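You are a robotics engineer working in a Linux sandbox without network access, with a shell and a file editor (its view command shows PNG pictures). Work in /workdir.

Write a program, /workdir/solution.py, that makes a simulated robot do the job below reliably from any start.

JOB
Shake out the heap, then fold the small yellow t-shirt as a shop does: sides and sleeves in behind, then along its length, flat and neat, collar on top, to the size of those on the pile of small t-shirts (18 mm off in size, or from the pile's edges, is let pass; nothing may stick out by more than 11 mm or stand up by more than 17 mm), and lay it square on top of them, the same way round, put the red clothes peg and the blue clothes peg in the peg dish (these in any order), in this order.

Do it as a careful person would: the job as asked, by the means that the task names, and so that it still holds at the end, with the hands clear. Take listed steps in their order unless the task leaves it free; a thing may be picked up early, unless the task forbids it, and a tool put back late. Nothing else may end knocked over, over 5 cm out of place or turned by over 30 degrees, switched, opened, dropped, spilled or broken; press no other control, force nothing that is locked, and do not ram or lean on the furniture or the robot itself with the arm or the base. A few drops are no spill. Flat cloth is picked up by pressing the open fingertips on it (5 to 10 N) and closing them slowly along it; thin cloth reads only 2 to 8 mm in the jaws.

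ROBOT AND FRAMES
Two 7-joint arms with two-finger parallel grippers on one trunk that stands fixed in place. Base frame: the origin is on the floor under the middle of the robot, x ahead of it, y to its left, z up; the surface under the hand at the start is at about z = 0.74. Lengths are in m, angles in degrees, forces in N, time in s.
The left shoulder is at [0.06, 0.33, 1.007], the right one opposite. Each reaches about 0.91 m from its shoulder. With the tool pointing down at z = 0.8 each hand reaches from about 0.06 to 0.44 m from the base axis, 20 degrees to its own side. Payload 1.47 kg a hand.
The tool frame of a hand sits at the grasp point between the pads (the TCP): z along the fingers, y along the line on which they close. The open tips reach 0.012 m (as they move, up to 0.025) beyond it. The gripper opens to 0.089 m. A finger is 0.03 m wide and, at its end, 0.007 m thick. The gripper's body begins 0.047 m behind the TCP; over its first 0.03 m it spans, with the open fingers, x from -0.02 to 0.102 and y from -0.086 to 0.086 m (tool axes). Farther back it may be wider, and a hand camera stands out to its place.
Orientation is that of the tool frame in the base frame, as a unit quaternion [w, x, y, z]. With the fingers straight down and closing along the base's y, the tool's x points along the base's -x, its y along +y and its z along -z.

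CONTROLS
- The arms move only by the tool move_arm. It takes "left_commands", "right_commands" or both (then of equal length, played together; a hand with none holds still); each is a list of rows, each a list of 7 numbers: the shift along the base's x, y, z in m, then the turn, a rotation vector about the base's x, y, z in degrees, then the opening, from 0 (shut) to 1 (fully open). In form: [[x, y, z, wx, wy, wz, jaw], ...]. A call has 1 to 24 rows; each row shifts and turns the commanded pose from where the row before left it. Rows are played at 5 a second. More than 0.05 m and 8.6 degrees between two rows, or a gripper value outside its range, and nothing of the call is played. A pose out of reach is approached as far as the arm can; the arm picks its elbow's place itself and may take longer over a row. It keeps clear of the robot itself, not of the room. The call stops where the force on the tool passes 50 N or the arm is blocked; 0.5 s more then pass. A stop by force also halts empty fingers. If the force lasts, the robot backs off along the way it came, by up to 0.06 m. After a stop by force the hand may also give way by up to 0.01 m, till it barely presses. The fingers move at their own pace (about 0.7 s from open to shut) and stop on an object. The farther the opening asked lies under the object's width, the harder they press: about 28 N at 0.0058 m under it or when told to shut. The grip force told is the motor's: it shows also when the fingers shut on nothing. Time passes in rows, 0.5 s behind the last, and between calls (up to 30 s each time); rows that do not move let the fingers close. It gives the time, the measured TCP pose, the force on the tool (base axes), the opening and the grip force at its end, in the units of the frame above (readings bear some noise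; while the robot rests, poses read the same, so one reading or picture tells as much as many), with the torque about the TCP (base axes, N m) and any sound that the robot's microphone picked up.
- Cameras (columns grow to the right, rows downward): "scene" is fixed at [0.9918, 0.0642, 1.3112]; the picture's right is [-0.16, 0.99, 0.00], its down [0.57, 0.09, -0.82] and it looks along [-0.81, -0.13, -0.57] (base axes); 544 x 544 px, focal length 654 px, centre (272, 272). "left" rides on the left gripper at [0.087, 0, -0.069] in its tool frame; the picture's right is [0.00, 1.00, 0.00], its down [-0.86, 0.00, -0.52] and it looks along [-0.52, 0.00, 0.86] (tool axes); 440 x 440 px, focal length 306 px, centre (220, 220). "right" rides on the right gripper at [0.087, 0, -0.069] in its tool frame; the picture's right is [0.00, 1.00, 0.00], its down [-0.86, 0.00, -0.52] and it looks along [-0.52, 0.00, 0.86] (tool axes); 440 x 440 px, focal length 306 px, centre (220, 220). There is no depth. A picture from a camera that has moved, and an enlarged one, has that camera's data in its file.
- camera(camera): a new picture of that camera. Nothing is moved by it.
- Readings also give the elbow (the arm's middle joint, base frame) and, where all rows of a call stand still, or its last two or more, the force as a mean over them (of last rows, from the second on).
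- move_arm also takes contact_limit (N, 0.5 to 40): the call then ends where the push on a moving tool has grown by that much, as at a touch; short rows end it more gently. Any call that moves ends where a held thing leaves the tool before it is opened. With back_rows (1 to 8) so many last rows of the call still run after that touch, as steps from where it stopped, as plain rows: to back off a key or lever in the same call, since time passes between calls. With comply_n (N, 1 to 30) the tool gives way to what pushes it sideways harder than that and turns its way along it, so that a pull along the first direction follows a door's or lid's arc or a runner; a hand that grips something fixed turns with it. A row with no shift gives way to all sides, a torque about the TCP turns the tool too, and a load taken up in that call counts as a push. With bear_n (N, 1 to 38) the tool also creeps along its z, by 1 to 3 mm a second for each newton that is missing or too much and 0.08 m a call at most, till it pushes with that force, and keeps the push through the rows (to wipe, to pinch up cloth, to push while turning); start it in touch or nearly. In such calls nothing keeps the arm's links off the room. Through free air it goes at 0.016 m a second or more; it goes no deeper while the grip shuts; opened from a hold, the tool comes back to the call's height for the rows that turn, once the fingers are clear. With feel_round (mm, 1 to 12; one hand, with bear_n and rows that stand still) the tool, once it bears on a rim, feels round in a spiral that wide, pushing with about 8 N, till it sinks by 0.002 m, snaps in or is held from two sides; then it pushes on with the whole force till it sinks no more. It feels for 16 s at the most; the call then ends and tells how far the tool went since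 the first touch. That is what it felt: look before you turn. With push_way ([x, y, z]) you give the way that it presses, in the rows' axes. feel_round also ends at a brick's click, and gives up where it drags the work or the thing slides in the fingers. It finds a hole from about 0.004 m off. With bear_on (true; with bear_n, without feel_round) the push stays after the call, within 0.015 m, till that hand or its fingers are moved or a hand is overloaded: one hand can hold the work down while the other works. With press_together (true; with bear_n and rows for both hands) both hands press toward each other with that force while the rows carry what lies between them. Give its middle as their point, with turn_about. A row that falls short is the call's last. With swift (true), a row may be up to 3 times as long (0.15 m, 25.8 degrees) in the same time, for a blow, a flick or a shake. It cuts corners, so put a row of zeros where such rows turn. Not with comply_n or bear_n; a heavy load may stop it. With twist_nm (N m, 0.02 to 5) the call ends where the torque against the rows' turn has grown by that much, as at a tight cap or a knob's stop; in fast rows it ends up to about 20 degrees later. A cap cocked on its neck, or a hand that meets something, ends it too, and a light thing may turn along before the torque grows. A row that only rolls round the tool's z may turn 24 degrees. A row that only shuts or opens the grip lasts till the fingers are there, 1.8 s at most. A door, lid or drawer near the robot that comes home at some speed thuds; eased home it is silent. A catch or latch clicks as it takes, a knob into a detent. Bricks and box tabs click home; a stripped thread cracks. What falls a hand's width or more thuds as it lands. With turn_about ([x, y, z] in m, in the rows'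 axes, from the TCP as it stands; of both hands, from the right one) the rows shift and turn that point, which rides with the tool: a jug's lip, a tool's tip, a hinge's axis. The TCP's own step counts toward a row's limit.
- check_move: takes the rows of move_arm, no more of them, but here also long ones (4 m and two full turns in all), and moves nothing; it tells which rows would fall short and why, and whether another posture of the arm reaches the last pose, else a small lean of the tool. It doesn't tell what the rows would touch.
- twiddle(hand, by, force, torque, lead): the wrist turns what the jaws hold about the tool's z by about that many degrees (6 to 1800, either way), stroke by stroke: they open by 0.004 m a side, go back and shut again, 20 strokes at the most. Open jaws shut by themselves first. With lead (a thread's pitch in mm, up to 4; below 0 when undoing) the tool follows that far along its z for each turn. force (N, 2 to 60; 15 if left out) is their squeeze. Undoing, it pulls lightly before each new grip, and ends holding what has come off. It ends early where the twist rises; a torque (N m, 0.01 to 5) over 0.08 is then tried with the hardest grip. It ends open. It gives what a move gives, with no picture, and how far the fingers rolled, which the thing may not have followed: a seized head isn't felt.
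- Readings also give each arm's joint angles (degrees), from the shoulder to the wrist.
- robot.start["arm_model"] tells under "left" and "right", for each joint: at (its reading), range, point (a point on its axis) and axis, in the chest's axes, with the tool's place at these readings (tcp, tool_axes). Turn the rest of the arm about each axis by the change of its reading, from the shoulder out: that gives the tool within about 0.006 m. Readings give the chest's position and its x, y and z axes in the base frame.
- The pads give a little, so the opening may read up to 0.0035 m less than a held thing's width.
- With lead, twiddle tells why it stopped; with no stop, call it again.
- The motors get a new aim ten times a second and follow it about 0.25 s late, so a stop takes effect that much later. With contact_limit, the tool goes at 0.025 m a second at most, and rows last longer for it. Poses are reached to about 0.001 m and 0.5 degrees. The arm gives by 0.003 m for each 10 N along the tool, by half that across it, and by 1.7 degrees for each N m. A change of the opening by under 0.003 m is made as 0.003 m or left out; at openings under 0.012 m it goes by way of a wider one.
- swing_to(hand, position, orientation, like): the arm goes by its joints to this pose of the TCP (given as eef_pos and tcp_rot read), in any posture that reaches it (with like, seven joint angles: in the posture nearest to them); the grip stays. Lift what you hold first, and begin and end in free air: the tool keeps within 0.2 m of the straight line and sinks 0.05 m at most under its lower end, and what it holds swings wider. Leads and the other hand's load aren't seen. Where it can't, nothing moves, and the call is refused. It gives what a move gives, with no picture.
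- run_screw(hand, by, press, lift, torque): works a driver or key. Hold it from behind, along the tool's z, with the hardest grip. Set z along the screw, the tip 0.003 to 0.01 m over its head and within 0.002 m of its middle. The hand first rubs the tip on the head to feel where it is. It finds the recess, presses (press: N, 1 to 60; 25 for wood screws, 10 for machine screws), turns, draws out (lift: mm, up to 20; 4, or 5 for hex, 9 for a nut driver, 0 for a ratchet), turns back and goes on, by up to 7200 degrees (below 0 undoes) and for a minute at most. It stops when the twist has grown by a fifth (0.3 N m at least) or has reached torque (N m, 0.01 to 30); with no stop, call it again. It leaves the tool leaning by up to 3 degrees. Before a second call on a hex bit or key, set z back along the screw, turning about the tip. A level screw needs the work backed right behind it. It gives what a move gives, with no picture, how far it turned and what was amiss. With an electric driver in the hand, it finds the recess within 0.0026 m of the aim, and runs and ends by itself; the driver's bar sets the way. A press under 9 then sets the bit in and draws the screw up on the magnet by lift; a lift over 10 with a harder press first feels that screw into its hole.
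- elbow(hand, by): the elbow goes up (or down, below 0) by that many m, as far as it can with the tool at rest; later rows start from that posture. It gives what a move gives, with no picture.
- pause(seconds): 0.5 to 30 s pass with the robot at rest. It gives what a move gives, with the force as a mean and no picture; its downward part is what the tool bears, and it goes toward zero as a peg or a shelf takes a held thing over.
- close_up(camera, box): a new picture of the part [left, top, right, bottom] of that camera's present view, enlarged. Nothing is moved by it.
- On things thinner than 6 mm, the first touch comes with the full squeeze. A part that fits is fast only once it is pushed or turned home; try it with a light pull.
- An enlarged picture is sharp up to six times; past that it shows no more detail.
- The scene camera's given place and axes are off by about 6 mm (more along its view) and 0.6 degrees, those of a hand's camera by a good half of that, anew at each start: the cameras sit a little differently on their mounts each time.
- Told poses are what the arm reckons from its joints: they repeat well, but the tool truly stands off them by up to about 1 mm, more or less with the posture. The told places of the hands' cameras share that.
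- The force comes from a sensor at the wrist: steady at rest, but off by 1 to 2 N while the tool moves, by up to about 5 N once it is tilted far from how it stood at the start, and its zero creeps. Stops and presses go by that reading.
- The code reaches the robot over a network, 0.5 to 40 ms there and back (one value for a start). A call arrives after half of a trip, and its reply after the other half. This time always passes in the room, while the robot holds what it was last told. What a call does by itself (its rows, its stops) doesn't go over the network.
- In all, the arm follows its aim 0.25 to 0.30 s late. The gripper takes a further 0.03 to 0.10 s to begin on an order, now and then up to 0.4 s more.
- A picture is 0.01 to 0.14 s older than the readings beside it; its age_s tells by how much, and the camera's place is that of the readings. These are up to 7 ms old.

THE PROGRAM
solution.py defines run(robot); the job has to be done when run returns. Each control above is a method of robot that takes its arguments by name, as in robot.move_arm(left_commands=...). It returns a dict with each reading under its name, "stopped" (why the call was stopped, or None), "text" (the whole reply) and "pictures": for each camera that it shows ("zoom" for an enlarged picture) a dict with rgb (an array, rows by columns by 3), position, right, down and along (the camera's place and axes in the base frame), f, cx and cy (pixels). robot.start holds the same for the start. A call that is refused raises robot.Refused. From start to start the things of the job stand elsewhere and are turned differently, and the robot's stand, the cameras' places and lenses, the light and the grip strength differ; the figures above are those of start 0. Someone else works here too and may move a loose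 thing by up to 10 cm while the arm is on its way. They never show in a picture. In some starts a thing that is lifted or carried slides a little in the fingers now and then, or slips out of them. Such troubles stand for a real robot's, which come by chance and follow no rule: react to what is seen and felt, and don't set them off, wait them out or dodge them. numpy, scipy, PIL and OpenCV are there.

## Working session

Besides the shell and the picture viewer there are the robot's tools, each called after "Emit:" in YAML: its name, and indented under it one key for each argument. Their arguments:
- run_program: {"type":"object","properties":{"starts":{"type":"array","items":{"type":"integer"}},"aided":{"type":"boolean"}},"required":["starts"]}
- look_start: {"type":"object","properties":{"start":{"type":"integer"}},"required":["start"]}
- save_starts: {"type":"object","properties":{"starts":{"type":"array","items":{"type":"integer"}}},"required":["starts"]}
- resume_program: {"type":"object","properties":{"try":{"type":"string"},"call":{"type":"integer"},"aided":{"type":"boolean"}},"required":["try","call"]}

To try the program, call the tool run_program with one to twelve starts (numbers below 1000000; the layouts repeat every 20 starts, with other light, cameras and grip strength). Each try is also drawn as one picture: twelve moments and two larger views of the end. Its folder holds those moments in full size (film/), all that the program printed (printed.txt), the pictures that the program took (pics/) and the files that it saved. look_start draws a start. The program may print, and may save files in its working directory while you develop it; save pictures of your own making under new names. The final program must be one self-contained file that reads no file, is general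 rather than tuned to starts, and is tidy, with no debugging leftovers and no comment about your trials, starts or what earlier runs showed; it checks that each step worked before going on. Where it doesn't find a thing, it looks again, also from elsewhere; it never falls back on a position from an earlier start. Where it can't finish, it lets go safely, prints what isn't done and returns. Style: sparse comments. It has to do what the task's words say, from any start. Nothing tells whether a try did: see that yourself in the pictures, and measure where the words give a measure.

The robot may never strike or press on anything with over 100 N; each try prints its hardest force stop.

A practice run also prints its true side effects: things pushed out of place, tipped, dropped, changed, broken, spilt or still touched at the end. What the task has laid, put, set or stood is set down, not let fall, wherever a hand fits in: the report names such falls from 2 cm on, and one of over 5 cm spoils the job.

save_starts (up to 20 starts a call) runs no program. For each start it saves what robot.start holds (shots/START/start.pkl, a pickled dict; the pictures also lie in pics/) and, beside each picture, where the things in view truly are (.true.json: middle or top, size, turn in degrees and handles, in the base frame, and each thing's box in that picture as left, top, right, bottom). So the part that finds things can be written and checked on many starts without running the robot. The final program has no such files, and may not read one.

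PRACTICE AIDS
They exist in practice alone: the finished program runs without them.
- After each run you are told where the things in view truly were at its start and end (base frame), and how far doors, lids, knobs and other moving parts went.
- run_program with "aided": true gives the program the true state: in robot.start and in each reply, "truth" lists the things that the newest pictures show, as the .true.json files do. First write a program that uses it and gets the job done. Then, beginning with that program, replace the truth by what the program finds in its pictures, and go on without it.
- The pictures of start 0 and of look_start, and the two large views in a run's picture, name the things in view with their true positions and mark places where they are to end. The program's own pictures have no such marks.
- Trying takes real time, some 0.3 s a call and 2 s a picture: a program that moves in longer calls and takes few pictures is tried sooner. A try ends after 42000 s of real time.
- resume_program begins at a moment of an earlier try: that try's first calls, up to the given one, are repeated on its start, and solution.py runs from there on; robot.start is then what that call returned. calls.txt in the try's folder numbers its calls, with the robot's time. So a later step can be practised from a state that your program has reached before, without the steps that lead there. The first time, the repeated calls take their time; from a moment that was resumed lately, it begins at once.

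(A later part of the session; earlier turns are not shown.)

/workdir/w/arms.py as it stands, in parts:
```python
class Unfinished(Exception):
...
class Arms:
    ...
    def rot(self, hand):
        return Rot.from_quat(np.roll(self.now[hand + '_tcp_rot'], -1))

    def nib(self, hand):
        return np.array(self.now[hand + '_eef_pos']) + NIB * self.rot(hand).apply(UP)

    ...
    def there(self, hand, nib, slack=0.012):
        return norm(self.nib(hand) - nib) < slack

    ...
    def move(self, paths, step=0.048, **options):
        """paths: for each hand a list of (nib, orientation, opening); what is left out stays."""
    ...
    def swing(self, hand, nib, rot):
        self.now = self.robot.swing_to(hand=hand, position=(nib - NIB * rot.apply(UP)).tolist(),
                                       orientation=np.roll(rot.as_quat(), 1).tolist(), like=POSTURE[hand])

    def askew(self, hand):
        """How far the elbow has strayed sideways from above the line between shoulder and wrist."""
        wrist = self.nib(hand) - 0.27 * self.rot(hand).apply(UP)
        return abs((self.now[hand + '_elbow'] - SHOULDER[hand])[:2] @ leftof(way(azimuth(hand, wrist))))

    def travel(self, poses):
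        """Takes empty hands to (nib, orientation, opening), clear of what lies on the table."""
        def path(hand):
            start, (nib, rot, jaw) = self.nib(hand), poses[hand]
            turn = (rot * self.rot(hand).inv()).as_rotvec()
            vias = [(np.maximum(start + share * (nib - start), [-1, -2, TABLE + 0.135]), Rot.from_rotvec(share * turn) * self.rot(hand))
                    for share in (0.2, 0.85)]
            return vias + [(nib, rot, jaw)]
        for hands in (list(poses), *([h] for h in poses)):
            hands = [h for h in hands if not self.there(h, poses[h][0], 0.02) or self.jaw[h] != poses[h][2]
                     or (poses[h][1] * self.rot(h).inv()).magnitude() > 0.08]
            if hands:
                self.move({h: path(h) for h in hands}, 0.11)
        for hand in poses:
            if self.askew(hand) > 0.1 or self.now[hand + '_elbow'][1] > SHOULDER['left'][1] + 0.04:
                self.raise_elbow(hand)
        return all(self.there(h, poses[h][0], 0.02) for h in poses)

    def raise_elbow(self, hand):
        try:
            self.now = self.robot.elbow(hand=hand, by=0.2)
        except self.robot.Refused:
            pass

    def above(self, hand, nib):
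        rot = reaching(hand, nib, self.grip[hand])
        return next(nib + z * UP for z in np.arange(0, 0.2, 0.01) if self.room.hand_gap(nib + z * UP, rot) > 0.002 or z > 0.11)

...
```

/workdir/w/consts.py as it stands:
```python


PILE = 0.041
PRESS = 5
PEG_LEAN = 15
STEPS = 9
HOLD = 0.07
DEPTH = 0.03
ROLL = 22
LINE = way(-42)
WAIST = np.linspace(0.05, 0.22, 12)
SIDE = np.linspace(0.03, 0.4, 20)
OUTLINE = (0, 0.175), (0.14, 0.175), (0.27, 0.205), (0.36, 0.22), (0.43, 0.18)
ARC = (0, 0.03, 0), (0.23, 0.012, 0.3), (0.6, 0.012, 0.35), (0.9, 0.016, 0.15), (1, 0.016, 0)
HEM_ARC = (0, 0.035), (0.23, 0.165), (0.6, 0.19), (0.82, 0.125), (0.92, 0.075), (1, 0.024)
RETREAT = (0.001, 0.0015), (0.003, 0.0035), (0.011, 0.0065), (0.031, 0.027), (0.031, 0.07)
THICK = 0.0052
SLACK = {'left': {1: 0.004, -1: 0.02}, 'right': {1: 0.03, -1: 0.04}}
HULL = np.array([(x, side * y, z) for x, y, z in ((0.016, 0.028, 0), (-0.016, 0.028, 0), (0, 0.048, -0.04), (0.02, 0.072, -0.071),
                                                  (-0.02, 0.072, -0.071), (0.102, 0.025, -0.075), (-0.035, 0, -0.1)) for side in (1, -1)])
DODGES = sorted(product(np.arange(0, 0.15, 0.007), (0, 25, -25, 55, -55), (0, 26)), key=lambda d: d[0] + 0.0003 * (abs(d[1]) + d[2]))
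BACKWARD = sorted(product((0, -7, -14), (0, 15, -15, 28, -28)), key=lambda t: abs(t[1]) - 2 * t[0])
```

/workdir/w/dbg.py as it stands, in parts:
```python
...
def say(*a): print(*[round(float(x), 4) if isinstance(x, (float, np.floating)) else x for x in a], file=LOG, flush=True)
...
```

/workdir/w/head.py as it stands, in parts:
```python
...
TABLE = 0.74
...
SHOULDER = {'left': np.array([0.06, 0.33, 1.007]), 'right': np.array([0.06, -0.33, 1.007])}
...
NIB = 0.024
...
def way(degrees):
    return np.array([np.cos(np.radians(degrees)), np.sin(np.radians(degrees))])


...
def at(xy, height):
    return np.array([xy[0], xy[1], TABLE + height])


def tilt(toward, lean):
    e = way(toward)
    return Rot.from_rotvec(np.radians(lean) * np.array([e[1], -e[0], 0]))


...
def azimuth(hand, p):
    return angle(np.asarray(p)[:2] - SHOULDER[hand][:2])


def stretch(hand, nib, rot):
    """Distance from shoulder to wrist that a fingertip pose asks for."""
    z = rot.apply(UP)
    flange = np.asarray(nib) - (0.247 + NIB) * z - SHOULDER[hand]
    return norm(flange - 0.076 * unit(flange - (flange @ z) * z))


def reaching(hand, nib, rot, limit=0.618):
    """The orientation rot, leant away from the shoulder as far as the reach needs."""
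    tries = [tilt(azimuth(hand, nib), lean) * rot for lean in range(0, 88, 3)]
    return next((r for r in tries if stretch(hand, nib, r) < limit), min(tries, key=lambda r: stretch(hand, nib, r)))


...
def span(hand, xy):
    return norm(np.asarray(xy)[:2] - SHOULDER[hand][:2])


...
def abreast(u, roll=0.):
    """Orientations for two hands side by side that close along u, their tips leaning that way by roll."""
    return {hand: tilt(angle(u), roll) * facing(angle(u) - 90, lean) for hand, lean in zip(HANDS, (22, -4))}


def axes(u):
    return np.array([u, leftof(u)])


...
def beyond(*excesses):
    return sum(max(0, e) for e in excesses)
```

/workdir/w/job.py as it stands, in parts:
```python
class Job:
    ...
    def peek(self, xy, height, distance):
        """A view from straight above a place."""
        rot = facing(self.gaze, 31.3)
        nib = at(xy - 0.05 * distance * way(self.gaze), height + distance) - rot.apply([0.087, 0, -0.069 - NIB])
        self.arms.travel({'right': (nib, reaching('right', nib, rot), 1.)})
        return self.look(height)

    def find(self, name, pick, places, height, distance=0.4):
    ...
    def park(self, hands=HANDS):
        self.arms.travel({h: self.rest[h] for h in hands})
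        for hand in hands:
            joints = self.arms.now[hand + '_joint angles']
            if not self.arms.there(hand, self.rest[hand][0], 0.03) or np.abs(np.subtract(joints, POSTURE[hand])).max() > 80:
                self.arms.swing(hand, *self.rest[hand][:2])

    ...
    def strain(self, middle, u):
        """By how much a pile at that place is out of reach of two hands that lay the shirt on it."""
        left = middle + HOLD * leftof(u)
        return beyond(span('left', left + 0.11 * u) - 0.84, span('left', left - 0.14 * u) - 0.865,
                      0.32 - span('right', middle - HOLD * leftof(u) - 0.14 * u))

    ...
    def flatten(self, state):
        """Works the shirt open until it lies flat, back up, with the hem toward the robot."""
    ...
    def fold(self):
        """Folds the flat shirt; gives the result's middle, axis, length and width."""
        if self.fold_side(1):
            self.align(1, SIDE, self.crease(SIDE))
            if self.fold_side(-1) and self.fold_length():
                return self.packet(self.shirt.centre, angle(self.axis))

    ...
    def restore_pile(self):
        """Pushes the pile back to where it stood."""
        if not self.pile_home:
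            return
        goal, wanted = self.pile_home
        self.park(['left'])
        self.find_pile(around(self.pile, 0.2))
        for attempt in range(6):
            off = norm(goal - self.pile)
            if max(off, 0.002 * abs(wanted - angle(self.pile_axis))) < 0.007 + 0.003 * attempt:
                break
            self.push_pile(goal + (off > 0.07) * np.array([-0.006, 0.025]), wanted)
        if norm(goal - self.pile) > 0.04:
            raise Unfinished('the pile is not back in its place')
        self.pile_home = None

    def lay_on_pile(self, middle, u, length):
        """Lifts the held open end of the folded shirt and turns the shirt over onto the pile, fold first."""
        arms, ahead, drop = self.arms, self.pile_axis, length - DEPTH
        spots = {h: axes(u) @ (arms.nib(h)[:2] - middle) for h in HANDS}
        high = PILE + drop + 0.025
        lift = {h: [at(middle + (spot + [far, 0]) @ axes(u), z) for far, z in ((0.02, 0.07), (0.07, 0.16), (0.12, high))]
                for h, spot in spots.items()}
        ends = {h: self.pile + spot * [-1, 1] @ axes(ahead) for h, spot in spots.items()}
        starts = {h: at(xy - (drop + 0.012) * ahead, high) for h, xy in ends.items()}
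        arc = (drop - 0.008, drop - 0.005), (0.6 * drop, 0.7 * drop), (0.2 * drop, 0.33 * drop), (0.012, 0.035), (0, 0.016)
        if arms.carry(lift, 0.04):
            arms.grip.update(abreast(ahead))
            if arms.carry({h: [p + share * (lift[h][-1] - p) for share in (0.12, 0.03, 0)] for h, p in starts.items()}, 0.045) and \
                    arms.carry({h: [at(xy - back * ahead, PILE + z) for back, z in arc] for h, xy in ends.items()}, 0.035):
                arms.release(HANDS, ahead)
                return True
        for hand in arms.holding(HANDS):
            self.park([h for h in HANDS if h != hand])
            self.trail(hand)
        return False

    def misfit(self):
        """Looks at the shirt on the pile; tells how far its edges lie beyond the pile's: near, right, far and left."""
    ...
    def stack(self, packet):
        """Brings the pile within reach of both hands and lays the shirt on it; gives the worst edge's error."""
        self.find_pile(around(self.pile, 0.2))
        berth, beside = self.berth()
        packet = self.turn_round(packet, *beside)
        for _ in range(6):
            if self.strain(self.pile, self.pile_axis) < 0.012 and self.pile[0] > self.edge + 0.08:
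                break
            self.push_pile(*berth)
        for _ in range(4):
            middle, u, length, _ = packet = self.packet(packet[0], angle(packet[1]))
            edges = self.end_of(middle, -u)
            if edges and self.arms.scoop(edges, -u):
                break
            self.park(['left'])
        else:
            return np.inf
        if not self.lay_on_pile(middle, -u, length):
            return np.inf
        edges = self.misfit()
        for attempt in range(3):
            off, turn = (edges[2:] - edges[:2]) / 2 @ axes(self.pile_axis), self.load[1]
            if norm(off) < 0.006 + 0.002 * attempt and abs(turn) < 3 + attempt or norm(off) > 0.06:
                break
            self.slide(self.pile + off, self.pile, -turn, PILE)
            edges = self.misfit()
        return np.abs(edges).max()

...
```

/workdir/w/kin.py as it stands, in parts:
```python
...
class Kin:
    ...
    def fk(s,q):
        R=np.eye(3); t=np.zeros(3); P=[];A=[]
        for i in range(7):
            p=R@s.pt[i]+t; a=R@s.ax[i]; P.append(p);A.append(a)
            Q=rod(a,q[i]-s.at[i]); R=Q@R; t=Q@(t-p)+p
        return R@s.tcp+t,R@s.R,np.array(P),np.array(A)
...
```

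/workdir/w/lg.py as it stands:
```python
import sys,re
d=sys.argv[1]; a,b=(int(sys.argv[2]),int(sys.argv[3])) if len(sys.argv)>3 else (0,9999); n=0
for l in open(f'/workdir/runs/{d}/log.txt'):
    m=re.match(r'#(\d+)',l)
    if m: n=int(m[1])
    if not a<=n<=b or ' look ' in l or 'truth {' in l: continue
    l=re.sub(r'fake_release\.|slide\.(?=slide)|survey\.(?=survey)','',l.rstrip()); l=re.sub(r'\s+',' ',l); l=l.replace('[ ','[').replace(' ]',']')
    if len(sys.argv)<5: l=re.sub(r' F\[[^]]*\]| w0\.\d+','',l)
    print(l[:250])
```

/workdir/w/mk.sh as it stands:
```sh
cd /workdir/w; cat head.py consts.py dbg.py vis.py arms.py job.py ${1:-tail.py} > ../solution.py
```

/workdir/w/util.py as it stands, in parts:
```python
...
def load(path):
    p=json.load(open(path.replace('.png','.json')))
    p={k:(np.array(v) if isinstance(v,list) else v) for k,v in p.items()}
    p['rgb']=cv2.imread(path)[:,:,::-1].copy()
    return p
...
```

```bash
cd /workdir; python3 w/lg.py 023_start503 20 100 | grep -v "out of reach, approached as far as the arm can: row 1$" | grep -v "^ thing" | sed 's/short_shirt\.//; s/\[[0-9.]*s\/[0-9]*\] //' | cut -c1-200
```

```text
#20 survey r:[0.196 -1.078 1.35] J[-57 29 -37 56 31 31 -54]
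#21 survey.home.park.travel r:[0.422 -0.28 1.26] J[-18 -41 15 114 12 73 -3]
strip [0.361 -0.238] -7.1257 0.4867 [0.21 0.21 0.21 0.211 0.211 0.21 0.21 0.21 0.211 0.211 0.21 0.21 0.21 0.211 0.21 0.21 0.21 0.211 0.211 0.21]
#24 fold_length.pinch.travel l:[0.382 -0.162 0.839] J[37 24 18 115 18 27 -60] r:[0.363 -0.311 0.837] J[-44 -29 49 159 36 46 72]
#25 fold_length.pinch.travel.raise_elbow r:[0.364 -0.311 0.837] J[-25 -22 29 160 22 41 82]
#26 fold_length.pinch l:[0.382 -0.161 0.768] J[36 33 19 116 18 18 -62] r:[0.363 -0.31 0.766] J[-28 -5 32 163 19 22 84]
#27 fold_length.pinch l:[0.382 -0.161 0.781] J[36 31 19 116 18 20 -62] r:[0.362 -0.31 0.78] J[-27 -9 32 163 21 26 83]
#28 fold_length.hem_over.carry l:[0.264 -0.146 0.798] J[42 19 24 134 22 11 -55] r:[0.244 -0.295 0.799] J[41 -64 -59 181 -57 60 138]
#29 fold_length.hem_over.carry l:[0.618 -0.189 0.887] J[30 52 15 63 11 47 -68] r:[0.602 -0.341 0.89] J[118 -44 -106 105 -42 66 123]
 back 0.12 collar 0.3487 seen -0.0007 skew {'left': np.float64(-0.000745811757528771), 'right': np.float64(-0.0007440875665444173)}
#31 fold_length.hem_over.lay_over.carry l:[0.692 -0.194 0.78] J[24 70 26 60 17 16 -92] r:[0.682 -0.35 0.787] J[136 -60 -121 86 -51 64 121]
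#32 fold_length.hem_over.lay_over.release l:[0.722 -0.196 0.849] J[22 68 28 56 16 17 -94] r:[0.713 -0.354 0.857] J[141 -59 -119 72 -47 74 116]
#33 fold_length.home.park.travel l:[0.559 0.189 1.044] J[41 8 -28 95 4 77 13] r:[0.421 -0.279 1.261] J[84 -53 -27 111 -51 96 47]
#34 fold_length.home.park.travel.raise_elbow r:[0.422 -0.278 1.261] J[29 -40 -8 114 -17 74 20]
strip [0.465 -0.25] -7.5231 0.2456 [-2. -2. -2. -2. 0.21 0.211 0.21 0.21 0.211 0.211 0.21 0.21 0.211 0.21 0.21 0.21 0.211 -2. -2. -2.]
#36 packet.find.peek.travel r:[0.528 -0.267 1.048] J[28 -23 -18 137 -21 36 24]
packet [0.587 -0.266] -7.3022 0.245 0.2108
#38 stack.find_pile.find.peek.travel r:[0.551 -0.65 1.072] J[64 -16 -95 107 2 45 -37]
pile [0.609 -0.653] 2.7834 [0.242 0.209]
berth [0.488 -0.46] 30 [0.595 -0.17] 10 0.0143
#40 stack.turn_round.slide.travel l:[0.556 -0.204 0.837] J[62 58 -29 57 28 61 152] r:[0.615 -0.327 0.836] J[138 -35 -132 105 -32 54 84]
#41 stack.turn_round.slide.travel.raise_elbow r:[0.615 -0.326 0.836] J[154 -28 -151 106 -17 50 75]
#42 stack.turn_round.slide l:[0.554 -0.204 0.763] J[62 64 -27 60 30 53 151] r:[0.616 -0.327 0.765] J[149 -39 -145 106 -31 45 84]
#43 stack.turn_round.slide l:[0.641 -0.174 0.762] J[48 66 -13 55 16 42 70] r:[0.542 -0.256 0.751] J[163 -27 -155 124 -22 33 169]
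#44 stack.turn_round.slide l:[0.642 -0.174 0.825] J[48 60 -14 56 15 47 70] r:[0.541 -0.256 0.813] J[156 -20 -146 124 -17 41 165]
#45 stack.turn_round.park.travel l:[0.559 0.189 1.043] J[30 8 -16 95 2 77 14]
#46 stack.turn_round.packet.find.peek.travel r:[0.536 -0.218 1.048] J[153 24 -141 134 14 35 4]
packet [0.595 -0.219] -88.0194 0.2473 0.2106
#48 stack.turn_round.slide.travel l:[0.565 -0.159 0.835] J[55 56 -21 58 19 66 153] r:[0.625 -0.278 0.833] J[147 -36 -135 102 -31 55 88]
#49 stack.turn_round.slide l:[0.564 -0.159 0.766] J[55 61 -20 61 20 59 152] r:[0.625 -0.278 0.766] J[151 -42 -140 103 -35 48 91]
#50 stack.turn_round.slide l:[0.644 -0.13 0.758] J[41 63 -5 58 6 48 70] r:[0.542 -0.208 0.751] J[166 -29 -152 122 -25 34 177]
#51 stack.turn_round.slide l:[0.645 -0.129 0.82] J[41 58 -6 58 6 53 70] r:[0.541 -0.207 0.813] J[161 -21 -146 121 -18 42 172]
#52 stack.turn_round.park.travel l:[0.56 0.191 1.044] J[21 8 -6 95 1 77 15]
#53 stack.turn_round.packet.find.peek.travel r:[0.537 -0.171 1.048] J[155 21 -137 131 8 35 15]
packet [0.595 -0.17] -170.2704 0.2462 0.2123
push (0, 15) (array([0.65 , -0.756]), np.float64(92.78344464758666)) to [0.501 -0.453] 30.0
#55 stack.push_pile.travel r:[0.645 -0.791 0.867] J[128 -59 -156 50 -12 63 50]
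#56 stack.push_pile r:[0.645 -0.791 0.814] J[124 -63 -150 54 -19 56 53]
#57 stack.push_pile r:[0.646 -0.791 0.768] J[124 -67 -150 55 -21 52 53]
#58 stack.push_pile r:[0.596 -0.559 0.867] J[110 -32 -131 108 -16 43 44]
#59 stack.push_pile.find_pile.find.peek.travel r:[0.443 -0.453 1.074] J[110 46 -146 140 50 63 -57]
#60 stack.push_pile.find_pile.find.peek.travel.raise_elbow r:[0.443 -0.453 1.073] J[136 38 -164 142 32 51 -43]
pile [0.506 -0.445] 29.3542 [0.242 0.209]
#62 stack.packet.find.peek.travel r:[0.536 -0.172 1.049] J[130 37 -118 129 37 42 -6]
#63 stack.packet.find.peek.travel.raise_elbow r:[0.536 -0.172 1.048] J[174 17 -154 131 -6 35 25]
packet [0.595 -0.17] -170.2704 0.2462 0.2123
#65 stack.scoop.travel l:[0.46 -0.112 0.85] J[47 21 -2 121 -70 9 25] r:[0.486 -0.259 0.848] J[152 4 -133 152 72 2 28]
#66 stack.scoop l:[0.461 -0.113 0.778] J[56 32 -13 114 -95 4 54] r:[0.486 -0.261 0.777] J[176 -14 -164 135 153 -1 -63]
#67 stack.scoop l:[0.478 -0.11 0.767] J[53 35 -13 110 -98 2 56] r:[0.504 -0.258 0.766] J[176 -19 -165 130 160 -2 -72]
#68 stack.lay_on_pile.carry l:[0.583 -0.093 0.985] J[-2 38 51 82 -17 56 -34] r:[0.596 -0.243 0.954] J[176 -64 -124 32 136 -96 -77]
 > right hand out of reach, approached as far as the arm can: row 9 (row 9: joint 1, 6 at its end (1 is at the shoulder); short by 0.034 m and 0.0 degrees)
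#69 stack.lay_on_pile.carry l:[0.591 -0.091 1.004] J[0 38 50 77 -17 59 -35] r:[0.596 -0.243 0.956] J[175 -62 -124 35 137 -94 -76]
 > right hand out of reach, approached as far as the arm can: row 1 (row 1: joint 1, 6 at its end (1 is at the shoulder); short by 0.031 m and 0.0 degrees)
#70 stack.lay_on_pile.carry l:[0.596 -0.09 1.017] J[0 39 50 74 -17 62 -36] r:[0.596 -0.243 0.958] J[176 -62 -124 33 136 -95 -77]
 > right hand out of reach, approached as far as the arm can: row 1 (row 1: joint 1, 6 at its end (1 is at the shoulder); short by 0.031 m and 0.0 degrees)
#71 stack.lay_on_pile.carry l:[0.347 -0.436 1.04] J[54 48 29 58 -38 38 28] r:[0.422 -0.575 1.046] J[109 -41 -109 71 145 -94 -126]
#72 stack.lay_on_pile.carry l:[0.536 -0.333 0.837] J[38 64 28 59 -35 29 9] r:[0.597 -0.475 0.858] J[153 -74 -119 30 125 -92 -120]
 > right hand out of reach, approached as far as the arm can: row 11 (row 11: joint 6 at its end (1 is at the shoulder); short by 0.023 m and 0.0 degrees)
#73 stack.lay_on_pile.carry l:[0.54 -0.329 0.826] J[38 65 28 58 -36 29 9] r:[0.599 -0.474 0.855] J[154 -76 -114 28 120 -93 -120]
 > right hand out of reach, approached as far as the arm can: row 1 (row 1: joint 6 at its end (1 is at the shoulder); short by 0.02 m and 0.0 degrees)
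#74 stack.lay_on_pile.carry l:[0.543 -0.328 0.822] J[38 66 28 58 -36 28 9] r:[0.601 -0.471 0.852] J[153 -77 -109 30 116 -93 -118]
 > right hand out of reach, approached as far as the arm can: row 1 (row 1: joint 6 at its end (1 is at the shoulder); short by 0.018 m and 1.0 degrees)
#75 stack.lay_on_pile.release l:[0.553 -0.324 0.828] J[37 66 28 57 -35 29 7] r:[0.603 -0.47 0.858] J[155 -78 -107 26 113 -95 -120]
 > right hand out of reach, approached as far as the arm can: row 3 (row 3: joint 6 at its end (1 is at the shoulder); short by 0.009 m and 0.0 degrees)
#76 stack.misfit.park.travel l:[0.56 0.19 1.044] J[-6 8 23 95 -3 77 18]
#77 stack.misfit.packet.find.peek.travel r:[0.447 -0.445 1.088] J[80 -49 -54 114 125 -72 -147]
#78 stack.misfit.packet.find.peek.travel.raise_elbow r:[0.448 -0.446 1.089] J[58 -28 -55 109 153 -57 -172]
packet [0.51 -0.444] 29.4328 0.2206 0.1964
RESULT [-0.012 -0.005 -0.007 -0.005] (array([0.004, -0.001]), np.float64(0.0785371129125565)) [0.221 0.196]
#80 slide.travel l:[0.527 -0.36 0.873] J[53 62 6 52 -8 30 134] r:[0.498 -0.499 0.875] J[129 -42 -130 87 146 -66 -69]
#81 slide l:[0.524 -0.362 0.806] J[53 68 5 52 -8 24 134] r:[0.498 -0.498 0.807] J[131 -47 -134 91 142 -59 -66]
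#82 slide l:[0.516 -0.367 0.802] J[55 69 4 52 -7 23 138] r:[0.492 -0.509 0.788] J[129 -49 -133 92 139 -57 -69]
#83 slide l:[0.514 -0.368 0.862] J[55 63 4 53 -6 28 138] r:[0.491 -0.511 0.851] J[126 -45 -129 90 143 -64 -72]
#84 restore_pile.park.travel l:[0.561 0.188 1.046] J[-3 9 20 94 -3 78 18]
#85 restore_pile.find_pile.packet.find.peek.travel r:[0.447 -0.446 1.089] J[70 -38 -55 112 138 -63 -158]
#86 restore_pile.find_pile.packet.find.peek.travel.raise_elbow r:[0.448 -0.445 1.089] J[56 -27 -54 109 154 -56 -173]
packet [0.51 -0.45] 29.1009 0.2208 0.1964
pile [0.506 -0.451] 29.0224 [0.242 0.209]
push (16, 0) (array([0.448, -0.363]), np.float64(299.0223899079365)) to [0.6 -0.629] 2.7834
#88 restore_pile.push_pile.travel r:[0.43 -0.33 0.858] J[46 16 -38 121 172 -41 -104]
#89 restore_pile.push_pile r:[0.43 -0.33 0.804] J[33 21 -23 123 167 -34 -97]
#90 restore_pile.push_pile r:[0.43 -0.33 0.759] J[27 26 -14 124 160 -28 -88]
#91 restore_pile.push_pile r:[0.586 -0.486 0.858] J[-13 50 9 62 155 -67 -90]
#92 restore_pile.push_pile.find_pile.packet.find.peek.travel r:[0.542 -0.627 1.086] J[-69 70 121 65 95 -94 -175]
 > right hand out of reach, approached as far as the arm can: row 5 (row 5: joint 6, 7 at its end (1 is at the shoulder); short by 0.005 m and 2.0 degrees)
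packet [0.587 -0.619] -1.1369 0.2205 0.1949
pile [0.583 -0.618] -1.2154 [0.242 0.209]
push (16, 0) (array([0.53 , -0.512]), np.float64(268.7845647258199)) to [0.601 -0.657] 2.7834
#94 restore_pile.push_pile.travel r:[0.532 -0.474 0.858] J[-46 57 67 90 112 -80 -55]
#95 restore_pile.push_pile.travel.raise_elbow r:[0.532 -0.474 0.858] J[-14 38 9 84 155 -59 -82]
#96 restore_pile.push_pile r:[0.531 -0.475 0.803] J[-11 42 6 86 155 -53 -80]
#97 restore_pile.push_pile r:[0.53 -0.474 0.759] J[-10 47 5 87 153 -49 -77]
#98 restore_pile.push_pile r:[0.538 -0.517 0.858] J[-19 40 10 81 154 -58 -91]
#99 restore_pile.push_pile.find_pile.packet.find.peek.travel r:[0.542 -0.647 1.076] J[-69 69 116 61 96 -92 -176]
 > right hand out of reach, approached as far as the arm can: row 5 (row 5: joint 7 at its end (1 is at the shoulder); short by 0.017 m and 5.0 degrees)
#100 restore_pile.push_pile.find_pile.packet.find.peek.travel r:[0.541 -0.647 1.076] J[-68 72 121 62 91 -95 -175]
 > right hand out of reach, approached as far as the arm can: row 2 (row 2: joint 6, 7 at its end (1 is at the shoulder); short by 0.01 m and 3.0 degrees)
```

```bash
cd /workdir; cat > w/tw.py <<'EOF'
import sys,re,glob
for d in sorted(glob.glob(f'/workdir/runs/{sys.argv[1]}_*')):
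    prev={'l':False,'r':False}; out=[]
    for l in open(d+'/log.txt'):
        if not l.startswith('#'): continue
        for h,p,j in re.findall(r' ([lr]):\[([^]]*)\].*? J\[([^]]*)\]',l):
            j=list(map(int,j.split())); t=max(abs(j[0]),abs(j[2]),abs(j[4]))>110
            if t and not prev[h]: out.append(f"   {l.split()[0]} {l.split()[2][-50:]} {h} {' '.join(p.split())} {j}")
            prev[h]=t
    print(d[-12:]); print('\n'.join(out))
EOF
python3 w/tw.py 023; python3 w/tw.py 022 | cut -c1-140 | head -70
```

```text
023_start500
   #96 restore_pile.push_pile r 0.376 -0.51 0.859 [90, 31, -121, 155, 58, 43, -78]
023_start501

023_start502
   #31 short_shirt.fold_length.hem_over.carry r 0.587 -0.359 0.888 [111, -70, -85, 106, -67, 86, 134]
   #68 short_shirt.stack.scoop r 0.485 -0.271 0.776 [5, 13, 8, 138, 140, 1, -48]
   #72 short_shirt.stack.lay_on_pile.carry r 0.521 -0.52 0.821 [102, -34, -120, 117, -33, 52, 72]
023_start503
   #29 short_shirt.fold_length.hem_over.carry r 0.602 -0.341 0.89 [118, -44, -106, 105, -42, 66, 123]
   #40 short_shirt.stack.turn_round.slide.slide.travel r 0.615 -0.327 0.836 [138, -35, -132, 105, -32, 54, 84]
   #103 restore_pile.push_pile.travel.raise_elbow r 0.431 -0.613 0.859 [-94, 49, 79, 108, 126, -54, -174]
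   #106 restore_pile.push_pile r 0.449 -0.631 0.859 [-92, 64, 86, 102, 114, -66, -176]
023_start505
   #52 short_shirt.stack.push_pile.travel r 0.634 -0.795 0.869 [118, -62, -136, 54, -31, 64, 57]
   #62 short_shirt.stack.scoop r 0.495 -0.241 0.776 [-92, -34, 115, 143, 116, 19, 11]
   #96 e_pile.push_pile.find_pile.packet.find.peek.travel r 0.55 -0.654 1.088 [-118, 20, 88, 105, -3, 48, -33]
023_start509
   #53 short_shirt.stack.push_pile.travel r 0.642 -0.783 0.869 [120, -62, -138, 51, -27, 66, 47]
   #90 e_pile.push_pile.find_pile.packet.find.peek.travel r 0.55 -0.643 1.088 [-116, 39, 98, 105, -32, 53, -13]
   #97 e_pile.push_pile.find_pile.packet.find.peek.travel r 0.552 -0.638 1.089 [-120, 9, 86, 106, 12, 48, -42]
023_start510
   #51 short_shirt.stack.push_pile.travel r 0.552 -0.694 0.858 [107, -45, -130, 87, -36, 65, 60]
023_start513
   #36 short_shirt.fold_length.hem_over.lay_over.carry r 0.647 -0.38 0.788 [120, -78, -98, 94, -75, 79, 132]
023_start514
   #71 short_shirt.stack.scoop r 0.501 -0.221 0.777 [-157, -16, 176, 154, 15, -20, 94]
023_start516
   #53 short_shirt.stack.push_pile.travel r 0.688 -0.821 0.868 [124, -60, -149, 58, -32, 40, 81]
   #69 short_shirt.stack.scoop r 0.47 -0.252 0.776 [21, 12, -4, 140, 143, 2, -46]
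   #73 short_shirt.stack.lay_on_pile.carry r 0.642 -0.455 0.821 [127, -49, -127, 90, -39, 64, 68]
023_start517
   #77 short_shirt.stack.push_pile r 0.441 -0.295 0.758 [-107, -22, 122, 144, 7, 29, 100]
023_start519
   #31 short_shirt.fold_length.hem_over.lay_over.carry r 0.646 -0.38 0.789 [120, -82, -93, 93, -79, 84, 132]
   #55 short_shirt.stack.push_pile.travel r 0.496 -0.772 0.858 [100, -46, -131, 84, -36, 67, 53]
   #76 short_shirt.slide.slide.travel.raise_elbow r 0.405 -0.546 0.875 [79, 11, -112, 138, 14, 48, 62]
   #81 restore_pile.find_pile.packet.find.peek.travel r 0.354 -0.493 1.088 [115, 51, -165, 145, 40, 69, -62]
   #91 restore_pile.push_pile.travel.raise_elbow r 0.377 -0.464 0.858 [136, 21, -151, 158, -8, 34, 72]
   #98 restore_pile.push_pile.travel.raise_elbow r 0.372 -0.491 0.858 [132, 20, -153, 158, -9, 32, 68]
022_start400

022_start401
   #86 do_shirt.fold_length.lay_over.carry r 0.668 -0.365 0.788 [127, -82, -93, 87, -82, 87, 132]
022_start402
   #59 do_shirt.fold_side.pinch l 0.4 -0.106 0.769 [44, 27, 12, 124, -112, 29, 136]
   #75 do_shirt.fold_length.lay_over.carry r 0.67 -0.384 0.787 [126, -83, -93, 86, -83, 88, 133]
   #166 do_pegs.put_peg.travel r 0.326 0.046 0.823 [158, -22, -109, 139, -24, 25, -28]
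   #180 do_pegs.put_peg.travel r 0.389 0.045 0.825 [162, -28, -117, 130, -26, 30, -33]
   #191 do_pegs.put_peg.travel r 0.389 0.045 0.823 [161, -30, -116, 129, -29, 31, -30]
   #202 do_pegs.put_peg.travel r 0.388 0.044 0.824 [161, -30, -116, 130, -29, 30, -31]
   #217 peek.travel.raise_elbow r 0.35 -0.735 1.039 [77, -14, -140, 95, 21, 85, -112]
022_start403
   #65 do_shirt.fold_side.lay_over.carry l 0.368 -0.281 0.774 [65, 45, -8, 92, -113, 1, 122]
   #72 do_shirt.fold_length.lay_over.carry r 0.692 -0.339 0.788 [134, -84, -92, 79, -84, 89, 126]
   #139 do_shirt.spread.pinch.travel r 0.518 -0.442 0.836 [103, -26, -114, 126, -32, 48, -57]
022_start405
   #58 do_shirt.home.park.travel r 0.459 -0.281 1.262 [110, 53, -146, 107, 47, 88, -29]
   #144 do_shirt.fold_side.pinch l 0.433 -0.075 0.771 [32, 28, 21, 125, -111, 34, 135]
   #153 do_shirt.fold_side.lay_over.carry l 0.43 -0.222 0.774 [37, 44, 16, 96, -131, 4, 118]
   #186 do_shirt.stack.push_pile.travel r 0.632 -0.789 0.867 [117, -60, -137, 58, -29, 62, 58]
022_start407
   #64 do_shirt.fold_side.lay_over.carry l 0.371 -0.274 0.775 [67, 45, -10, 93, -116, 1, 127]
   #66 do_shirt.fold_side.home.park.travel l 0.544 0.146 1.027 [41, 51, -62, 49, -135, -95, 176]
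   #74 do_shirt.fold_length.lay_over.carry r 0.704 -0.328 0.788 [138, -82, -95, 75, -82, 87, 125]
   #125 do_shirt.spread.both.carry r 0.732 -0.523 0.776 [139, -68, -130, 60, -50, 68, -100]
   #167 do_shirt.spread.both.carry r 0.724 -0.484 0.776 [142, -65, -133, 62, -45, 69, -98]
   #206 do_pegs.put_peg.travel r 0.383 0.027 0.823 [155, -31, -112, 131, -28, 33, -42]
022_start408
   #65 do_shirt.fold_side.home.park.travel l 0.546 0.158 1.028 [39, 50, -60, 48, -136, -95, 175]
   #72 do_shirt.fold_length.lay_over.carry r 0.702 -0.332 0.788 [136, -84, -93, 76, -84, 89, 124]
022_start410
   #57 do_shirt.spread.both.carry r 0.746 -0.504 0.776 [141, -66, -134, 62, -47, 62, -98]
   #86 do_shirt.fold_side.home.park.travel l 0.548 0.173 1.031 [37, 49, -57, 48, -139, -94, 175]
   #93 do_shirt.fold_length.lay_over.carry r 0.682 -0.309 0.788 [137, -70, -108, 84, -67, 76, 127]
022_start411
   #54 do_shirt.home.park.travel r 0.459 -0.27 1.26 [112, 52, -145, 107, 46, 87, -27]
022_start413
   #57 do_shirt.fold_side.pinch l 0.384 -0.131 0.768 [49, 28, 9, 122, -116, 25, 137]
   #74 do_shirt.fold_length.lay_over.carry r 0.636 -0.432 0.788 [116, -83, -92, 94, -83, 88, 136]
   #206 do_shirt.spread.both.carry r 0.751 -0.565 0.773 [138, -70, -133, 57, -51, 61, -103]
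   #251 do_pegs.put_peg.travel r 0.349 0.032 0.824 [152, -27, -106, 138, -35, 26, -16]
022_start414
   #57 do_shirt.fold_side.pinch l 0.399 -0.062 0.77 [34, 23, 19, 132, -120, 30, 141]
   #68 do_shirt.fold_side.home.park.travel l 0.55 0.201 1.035 [32, 47, -50, 47, -144, -95, 175]
   #76 do_shirt.fold_length.lay_over.carry r 0.665 -0.354 0.788 [128, -79, -96, 88, -79, 84, 135]
   #205 do_pegs.put_peg.find.peek.travel r 0.302 0.147 0.884 [131, 15, -65, 138, 7, 6, 19]
   #216 do_pegs.put_peg.find.peek.travel r 0.426 0.173 0.963 [111, 22, -59, 114, 29, 25, -9]
   #230 do_pegs.put_peg.find.peek.travel r 0.427 0.171 0.964 [111, 22, -60, 115, 30, 24, -10]
   #242 do_pegs.put_peg.find.peek.travel r 0.342 0.124 0.883 [127, 16, -64, 138, 28, 6, -4]
   #253 do_pegs.put_peg.find.peek.travel r 0.429 0.173 0.964 [112, 25, -62, 113, 34, 26, -13]
022_start417
   #44 do_shirt.spread.pinch r 0.43 -0.409 0.768 [102, -16, -118, 146, -32, 29, -49]
   #54 do_shirt.spread.both.carry r 0.729 -0.496 0.777 [140, -70, -126, 58, -53, 74, -96]
   #96 do_shirt.fold_side.lay_over.carry l 0.363 -0.258 0.775 [60, 41, 0, 100, -114, 9, 124]
   #103 do_shirt.fold_length.lay_over.carry r 0.708 -0.292 0.79 [142, -81, -96, 74, -80, 86, 123]
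   #217 do_pegs.put_peg.find.peek.travel r 0.444 0.103 0.963 [125, 22, -79, 123, 42, 26, -26]
```

```bash
cd /workdir; grep -h -B1 "swing" runs/022_start40*/log.txt | grep "^#" | sed 's/ F\[[^]]*\]//' | cut -c1-170 | head -30
```

```text
#1 [3.8s/14] survey.swing l:[0.6   0.27  1.084] w0.0887 J[ 19  14 -15  81   3  86   4]
#2 [7.5s/28] survey.swing r:[ 0.437 -0.28   1.26 ] w0.0887 J[ 13 -36  -1 113  -7  71  12]
#1 [3.8s/18] survey.swing l:[0.6   0.271 1.084] w0.0888 J[ 16  14 -11  81   3  86   5]
#2 [7.5s/34] survey.swing r:[ 0.437 -0.28   1.26 ] w0.0888 J[ 12 -37  -1 114  -7  71  12]
#1 [3.7s/16] survey.swing l:[0.6   0.27  1.084] w0.0888 J[ 18  14 -15  81   4  86   4]
#2 [7.2s/33] survey.swing r:[ 0.437 -0.28   1.26 ] w0.0888 J[ 11 -37   0 114  -6  71  12]
#82 [154.7s/5029] do_shirt.fold_length.home.park.swing l:[0.56  0.18  1.045] w0.0888 J[16  8  0 94  0 77 16]
#1 [3.9s/14] survey.swing l:[0.6   0.27  1.084] w0.089 J[ 16  14 -12  81   3  86   4]
#2 [7.6s/30] survey.swing r:[ 0.437 -0.28   1.26 ] w0.089 J[ 11 -36   0 113  -6  71  12]
#156 [271.6s/8650] do_shirt.home.park.swing r:[ 0.422 -0.29   1.26 ] w0.089 J[ 10 -40   0 115  -6  72  10]
#1 [3.6s/15] survey.swing l:[0.6   0.27  1.084] w0.0888 J[ 16  14 -12  81   3  85   4]
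#2 [7.3s/31] survey.swing r:[ 0.437 -0.28   1.26 ] w0.0888 J[ 11 -37   0 114  -6  70  12]
#60 [107.8s/3758] do_shirt.home.park.swing r:[ 0.459 -0.28   1.26 ] w0.0888 J[  8 -33   2 111  -5  69  10]
#157 [293.1s/9424] do_shirt.fold_side.home.park.swing l:[0.56  0.189 1.044] w0.0888 J[11  8  5 95 -1 78 16]
#1 [3.6s/15] survey.swing l:[0.6   0.27  1.084] w0.0887 J[ 16  14 -11  81   3  86   4]
#2 [7.3s/29] survey.swing r:[ 0.437 -0.28   1.26 ] w0.0887 J[ 12 -37   0 114  -7  71  12]
#69 [130.3s/4031] do_shirt.fold_side.home.park.swing l:[0.559 0.18  1.044] w0.0884 J[24  8 -7 94  1 77 16]
#1 [3.6s/15] survey.swing l:[0.6   0.271 1.085] w0.0889 J[ 16  14 -12  81   3  86   4]
#2 [7.3s/29] survey.swing r:[ 0.437 -0.28   1.26 ] w0.0889 J[ 12 -37  -1 114  -7  71  12]
#67 [123.0s/3619] do_shirt.fold_side.home.park.swing l:[0.56  0.19  1.044] w0.0889 J[12  8  4 95  0 77 16]
```

```bash
cd /workdir; cat > w/ev.py <<'EOF'
import sys,re,glob
for d in [p.split('/')[-1] for a in sys.argv[1:] for p in sorted(glob.glob(f'/workdir/runs/{a}*'))]:
    print('==',d); L=open(f'/workdir/runs/{d}/log.txt').read().split('\n'); last=''
    for l in L:
        if l.startswith('#'): last=l; shown=False
        elif l.startswith('     >'):
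            if 'do_pegs.park' in last or 'raise_elbow' in last or re.search(r'\] (park|let_go)',last): continue
            if not shown: print(re.sub(r'\s+',' ',re.sub(r' F\[[^]]*\]| w0\.\d+|do_shirt\.|short_shirt\.|/\d+','',last))[:190]); shown=True
            print('     ',l[7:].replace('out of reach, approached as far as the arm can','OOR').replace(' (1 is at the shoulder)','')[:200])
EOF
python3 w/ev.py 023_start500 023_start501 023_start502 023_start505 023_start509 023_start51
```

```text
== 023_start500
== 023_start501
== 023_start502
#30 [51.1s] fold_length.hem_over.carry l:[ 0.246 -0.164 0.798] J[ 47 20 22 132 20 11 -50] r:[ 0.235 -0.314 0.798] J[ 42 -92 -75 181 -73 88 140]
      right hand OOR: row 4 (row 4: joint 4 at its end; short by 0.006 m and 0.0 degrees)
== 023_start505
== 023_start509
== 023_start510
#64 [113.5s] stack.lay_on_pile.carry l:[ 0.54 -0.084 0.984] J[ -8 28 55 97 -15 47 -22] r:[ 0.583 -0.229 0.968] J[ 175 -60 -125 38 139 -95 -83]
      right hand OOR: row 9 (row 9: joint 1, 6 at its end; short by 0.018 m and 0.0 degrees)
#65 [114.4s] stack.lay_on_pile.carry l:[ 0.547 -0.081 1.004] J[ -8 28 55 94 -14 50 -24] r:[ 0.584 -0.229 0.97 ] J[ 176 -60 -125 37 138 -95 -84]
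      right hand OOR: row 1 (row 1: joint 1, 6 at its end; short by 0.025 m and 0.0 degrees)
#66 [115.1s] stack.lay_on_pile.carry l:[ 0.554 -0.079 1.016] J[ -8 28 55 92 -14 52 -24] r:[ 0.583 -0.228 0.973] J[ 175 -59 -126 38 140 -95 -84]
      right hand OOR: row 1 (row 1: joint 1, 6 at its end; short by 0.025 m and 0.0 degrees)
#69 [124.1s] stack.lay_on_pile.fake_release.release l:[ 0.535 -0.332 0.843] J[ 36 65 32 58 -38 31 8] r:[ 0.6 -0.474 0.837] J[ 155 -77 -120 26 126 -91 -121]
      right hand OOR: row 4 (row 4: the arm is stretched; short by 0.015 m and 0.0 degrees)
== 023_start513
#31 [51.5s] fold_length.hem_over.carry l:[ 0.238 -0.155 0.797] J[ 43 19 26 134 20 11 -53] r:[ 0.236 -0.307 0.796] J[ 44 -90 -76 181 -73 86 146]
      right hand OOR: row 5 (row 5: joint 4 at its end; short by 0.025 m and 0.0 degrees)
#32 [52.3s] fold_length.hem_over.carry l:[ 0.236 -0.155 0.798] J[ 43 19 26 134 20 11 -53] r:[ 0.235 -0.308 0.796] J[ 45 -90 -75 181 -73 86 146]
      right hand OOR: row 1 (row 1: the arm would meet the robot's body; short by 0.025 m and 0.0 degrees)
#33 [53.0s] fold_length.hem_over.carry l:[ 0.238 -0.155 0.797] J[ 43 19 26 134 20 11 -53] r:[ 0.235 -0.308 0.796] J[ 45 -90 -75 181 -73 86 146]
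      right hand OOR: row 1 (row 1: joint 4 at its end; short by 0.025 m and 0.0 degrees)
== 023_start514
== 023_start516
== 023_start517
#120 [209.9s] slide.slide l:[ 0.44 -0.371 0.801] J[ 53 67 17 51 -20 41 146] r:[ 0.414 -0.507 0.79 ] J[-59 6 32 144 -7 30 82]
      stopped in row 12 (right hand): the force on the tool passed its limit at 50 N (the readings are from after the stop); the commanded pose is now the measured one
== 023_start519
#27 [48.7s] fold_length.hem_over.carry l:[ 0.237 -0.155 0.798] J[ 43 19 26 134 20 11 -52] r:[ 0.236 -0.308 0.796] J[ 45 -95 -78 181 -76 91 146]
      right hand OOR: row 5 (row 5: joint 4 at its end; short by 0.025 m and 0.0 degrees)
#28 [49.7s] fold_length.hem_over.carry l:[ 0.237 -0.154 0.797] J[ 42 19 26 134 20 11 -53] r:[ 0.229 -0.306 0.798] J[ 48 -116 -85 181 -82 112 150]
      right hand OOR: row 1 (row 1: joint 2, 4 at its end; short by 0.019 m and 0.0 degrees)
```

```bash
cd /workdir/w; cp job.py job_v3.py; cp arms.py arms_v3.py; cp head.py head_v3.py
python3 - <<'EOF'
import numpy as np, pickle
exec(open('head.py').read())
from kin import Kin
st=pickle.load(open('/workdir/shots/0/start.pkl','rb')); k=Kin(st['arm_model']['right'])
for J in ([-28,-5,32,163,19,22,84],[41,-64,-59,181,-57,60,138],[18,-65,-32,150,-31,59,4],[-18,21,34,148,27,-18,62],[35,-14,-72,167,-38,23,-167],[-44,-29,49,159,36,46,72]):
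    p,R,_,_=k.fk(np.radians(J)); r=Rot.from_matrix(R); print(J,p.round(3),round(stretch('right',p+NIB*R[:,2],r),3))
u=way(0)
for x in (0.36,0.3,0.26,0.235,0.21):
    print(x,[round(stretch('right',at([x,-0.31],0.035),tilt(0,l)*abreast(u)['right']),3) for l in (0,-9,-18,-27)])
EOF
```

```text
[-28, -5, 32, 163, 19, 22, 84] [ 0.36  -0.314  0.764] 0.224
[41, -64, -59, 181, -57, 60, 138] [ 0.248 -0.296  0.801] 0.114
[18, -65, -32, 150, -31, 59, 4] [ 0.372 -0.452  1.077] 0.285
[-18, 21, 34, 148, 27, -18, 62] [ 0.53  -0.234  0.777] 0.296
[35, -14, -72, 167, -38, 23, -167] [ 0.297 -0.451  0.751] 0.196
[-44, -29, 49, 159, 36, 46, 72] [ 0.364 -0.311  0.839] 0.238
0.36 [np.float64(0.227), np.float64(0.271), np.float64(0.315), np.float64(0.358)]
0.3 [np.float64(0.168), np.float64(0.212), np.float64(0.256), np.float64(0.298)]
0.26 [np.float64(0.13), np.float64(0.174), np.float64(0.217), np.float64(0.259)]
0.235 [np.float64(0.106), np.float64(0.15), np.float64(0.192), np.float64(0.234)]
0.21 [np.float64(0.083), np.float64(0.126), np.float64(0.168), np.float64(0.209)]
```

```bash
cd /workdir/w; python3 - <<'EOF'
import re
def sub(f,a,b):
    s=open(f).read(); assert s.count(a)==1,(f,a,s.count(a)); open(f,'w').write(s.replace(a,b))
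sub('head.py','''    """The orientation rot, leant away from the shoulder as far as the reach needs."""
    tries = [tilt(azimuth(hand, nib), lean) * rot for lean in range(0, 88, 3)]
    return next((r for r in tries if stretch(hand, nib, r) < limit), min(tries, key=lambda r: stretch(hand, nib, r)))
''','''    """The orientation rot, leant away from the shoulder or toward it as far as the reach needs."""
    leans = range(0, 88, 3) if stretch(hand, nib, rot) > 0.215 else range(0, -34, -3)
    tries = [tilt(azimuth(hand, nib), lean) * rot for lean in leans]
    return min(tries, key=lambda r: beyond(0.215 - stretch(hand, nib, r), stretch(hand, nib, r) - limit))
''')
sub('arms.py','''            if self.askew(hand) > 0.1 or self.now[hand + '_elbow'][1] > SHOULDER['left'][1] + 0.04:
                self.raise_elbow(hand)
''','''            if self.askew(hand) > ASKEW[hand] or self.now[hand + '_elbow'][1] > SHOULDER['left'][1] + 0.04:
                self.raise_elbow(hand)
''')
sub('arms.py','''    def above(self''','''    def untwist(self, hand):
        """Swings an arm whose shoulder or wrist has turned over back to its usual posture."""
        joints = self.now[hand + '_joint angles']
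        if abs(joints[2]) > 85 or abs(joints[4]) > 120:
            pose = self.nib(hand), self.rot(hand), self.jaw[hand]
            high = np.maximum(pose[0], [-1, -2, TABLE + 0.2])
            if not self.there(hand, high):
                self.move({hand: [(high,)]}, 0.11)
            try:
                self.swing(hand, high, pose[1])
            except self.robot.Refused as trouble:
                say('     > swing refused', trouble)
            self.travel({hand: pose})

    def above(self''')
sub('arms.py','''            return False
        free = {h''','''            return False
        self.untwist('right')
        free = {h''')
sub('consts.py',"THICK =","ASKEW = {'left': 0.1, 'right': 0.15}\nTHICK =")
sub('job.py','''        self.arms.travel({'right': (nib, reaching('right', nib, rot), 1.)})
''','''        self.arms.travel({'right': (nib, reaching('right', nib, rot), 1.)})
        self.arms.untwist('right')
''')
sub('job.py',"0.32 - span('right', middle","0.28 - span('right', middle")
sub('job.py','''        for _ in range(6):
            if self.strain(self.pile, self.pile_axis) < 0.012 and''','''        for attempt in range(6):
            if self.strain(self.pile, self.pile_axis) < 0.008 + 0.005 * attempt and''')
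EOF
cat > var.py <<'EOF'

def variant(robot):
    global ROLL
    ROLL = (18, 30)[int(robot.start['left_eef_pos'][0] * 1e4) % 2]
    say('ROLL', ROLL)
def stereo(j, xy):
    j.park(['left'])
    for dy in (-0.06, 0.06): j.peek(xy + [-0.02, dy], 0.04, 0.36)
def dev_shirt(s):
    s.flatten('heap')
    packet = s.fold()
    if not (packet and np.abs(packet[2:] - s.size).max() < 0.06): raise Unfinished('size')
    worst = s.stack(packet)
    say('WORST', worst)
    if s.load and not getattr(s, 'slid', 0):
        stereo(s, s.pile)
        s.slide(s.pile + s.load[0] @ axes(s.pile_axis), s.pile + s.load[0] @ axes(s.pile_axis) + [0.008, 0.008], 0, PILE)
        s.misfit()
_slide = Job.slide
def slide(s, middle, goal, turn, base=0.):
    s.slid = base > 0; say('SLIDE', middle, goal - middle, turn, base)
    _slide(s, middle, goal, turn, base)
Job.slide = slide
Job.do_shirt = dev_shirt
Job.do_pegs = lambda s: None
EOF
cat mall.sh; cat mock3.py | head -60
```

```text
cd /workdir; for i in "$@"; do echo $i; done | xargs -P 2 -I{} sh -c 'python3 w/mock3.py {} > /tmp/o{}.txt 2>&1'
for i in "$@"; do echo $i $(cat /tmp/o$i.txt | tail -1) $(grep -h 'berth\|Trace\|Error' /tmp/m$i/log.txt | cut -c1-70) pushes $(grep -c '^push' /tmp/m$i/log.txt); done
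import sys, os, json, numpy as np, cv2
sys.path.insert(0,'/workdir/w')
from mock import *
from util import project
class Free:
    def __init__(s,k): s.k=k; s.at=k.at; s.p,s.R,s.P,s.A=k.fk(k.at)
    def fk(s,q): return s.p,s.R,s.P,s.A
    def ik(s,p,R,q,n=0): s.p,s.R=p,R; return np.radians([20,0,0,90,0,90,0]),0
class Mock3(Mock):
    def gap(s): return 1 if len(sys.argv)<3 else Mock.gap(s)
    def elbow(s,**k): return s.reply('ELBOW')
    def __init__(s,i):
        Mock.__init__(s,i); s.k={h:Free(k) if len(sys.argv)<3 else k for h,k in s.k.items()}; s.things={}
        for cam in ('scene','left','right'):
            for t in json.load(open(f'/workdir/shots/{i}/pics/000_{cam}.true.json'))['things']:
                if 'centre' in t: s.things[t['name']]=t
        from lay import LAY
        s.things={k:v for k,v in LAY[i].items() if isinstance(v,dict)}; s.edge=LAY[i]['edge']; s.things['small folded green t-shirt']['size']=[0.2,0.223,0.02]
        s.start['truth']=[]; s.heap=np.array(s.things['small yellow t-shirt']['centre'])
        if 'small folded green t-shirt' not in s.things: s.things['small folded green t-shirt']=dict(centre=list(s.heap+[0,-0.35,0]),size=[.215,.244,.021],yaw=-85)
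    def move_arm(s,**k):
        f=sys._getframe(1); names={}
        while f: names[f.f_code.co_name]=f.f_locals; f=f.f_back
        if 'push_pile' in names and 'end' in names['push_pile'] and 'find_pile' not in names:
            L=names['push_pile']; t=s.things['small folded green t-shirt']; t['centre'][:2]=list(L['expected']); t['yaw']=sol.angle(L['self'].pile_axis)+L['spin']*(L['self'].pile is not L['expected'])-90
        if 'put_peg' in names and 'move' not in names and 'goal' in names['put_peg']:
            L=names['put_peg']; s.things[L['colour']+' clothes peg']['centre'][:2]=list(L['goal']); s.things[L['colour']+' clothes peg']['yaw']=sol.angle(L['u'])
        r=Mock.move_arm(s,**k)
        if 'put_peg' in names: r['right_width']=0.016
        return r
    def camera(s,camera):
        r=s.reply(); p,R,_,_=s.k[camera].fk(s.q[camera])
        pic=dict(position=p+R@[0.087,0,-0.069],right=R@[0,1,0],down=R@[-0.855,0,-0.519],along=R@[-0.519,0,0.855],f=306,cx=220,cy=220)
        im=np.zeros((440,440,3),'u1'); im[:]=(120,100,90)
        def poly(P,c):
            uv,z=project(pic,P)
            if (z>0.01).all(): cv2.fillPoly(im,[np.round((uv-0.5)*16).astype('i4')],c,cv2.LINE_AA,4)
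        e=s.edge
        for x in np.arange(e,1.3,0.2):
            for y in np.arange(-1.2,0.8,0.2): poly([[x,y,.74],[x+.21,y,.74],[x+.21,y+.21,.74],[x,y+.21,.74]],(185,140,98))
        for n,c,z in (('small folded green t-shirt',(70,120,85),.781),('peg dish',(20,90,95),.768),('red clothes peg',(170,30,25),.75),('blue clothes peg',(25,60,160),.75)):
            t=s.things.get(n)
            if not t: continue
            a=np.radians(t['yaw']); u=np.array([np.cos(a),np.sin(a)]); v=np.array([-u[1],u[0]])
            poly([[*(t['centre'][:2]+i*u*t['size'][0]/2+j*v*t['size'][1]/2),z] for i,j in ((1,1),(1,-1),(-1,-1),(-1,1))],c)
        if sol.SH['poly'] is None: poly([[*(s.heap[:2]+0.1*np.array([np.cos(t),np.sin(t)])),0.75] for t in np.arange(0,6.28,0.5)],(190,145,25))
        pic['rgb']=im; r['pictures']={camera:pic}; return r
os.makedirs('/tmp/m'+sys.argv[1],exist_ok=True); os.chdir('/tmp/m'+sys.argv[1]); sys.path.insert(0,'/workdir')
import solution as sol
if len(sys.argv)<3: sol.Arms.askew=lambda s,h:0
sol.run(Mock3(int(sys.argv[1])))
```

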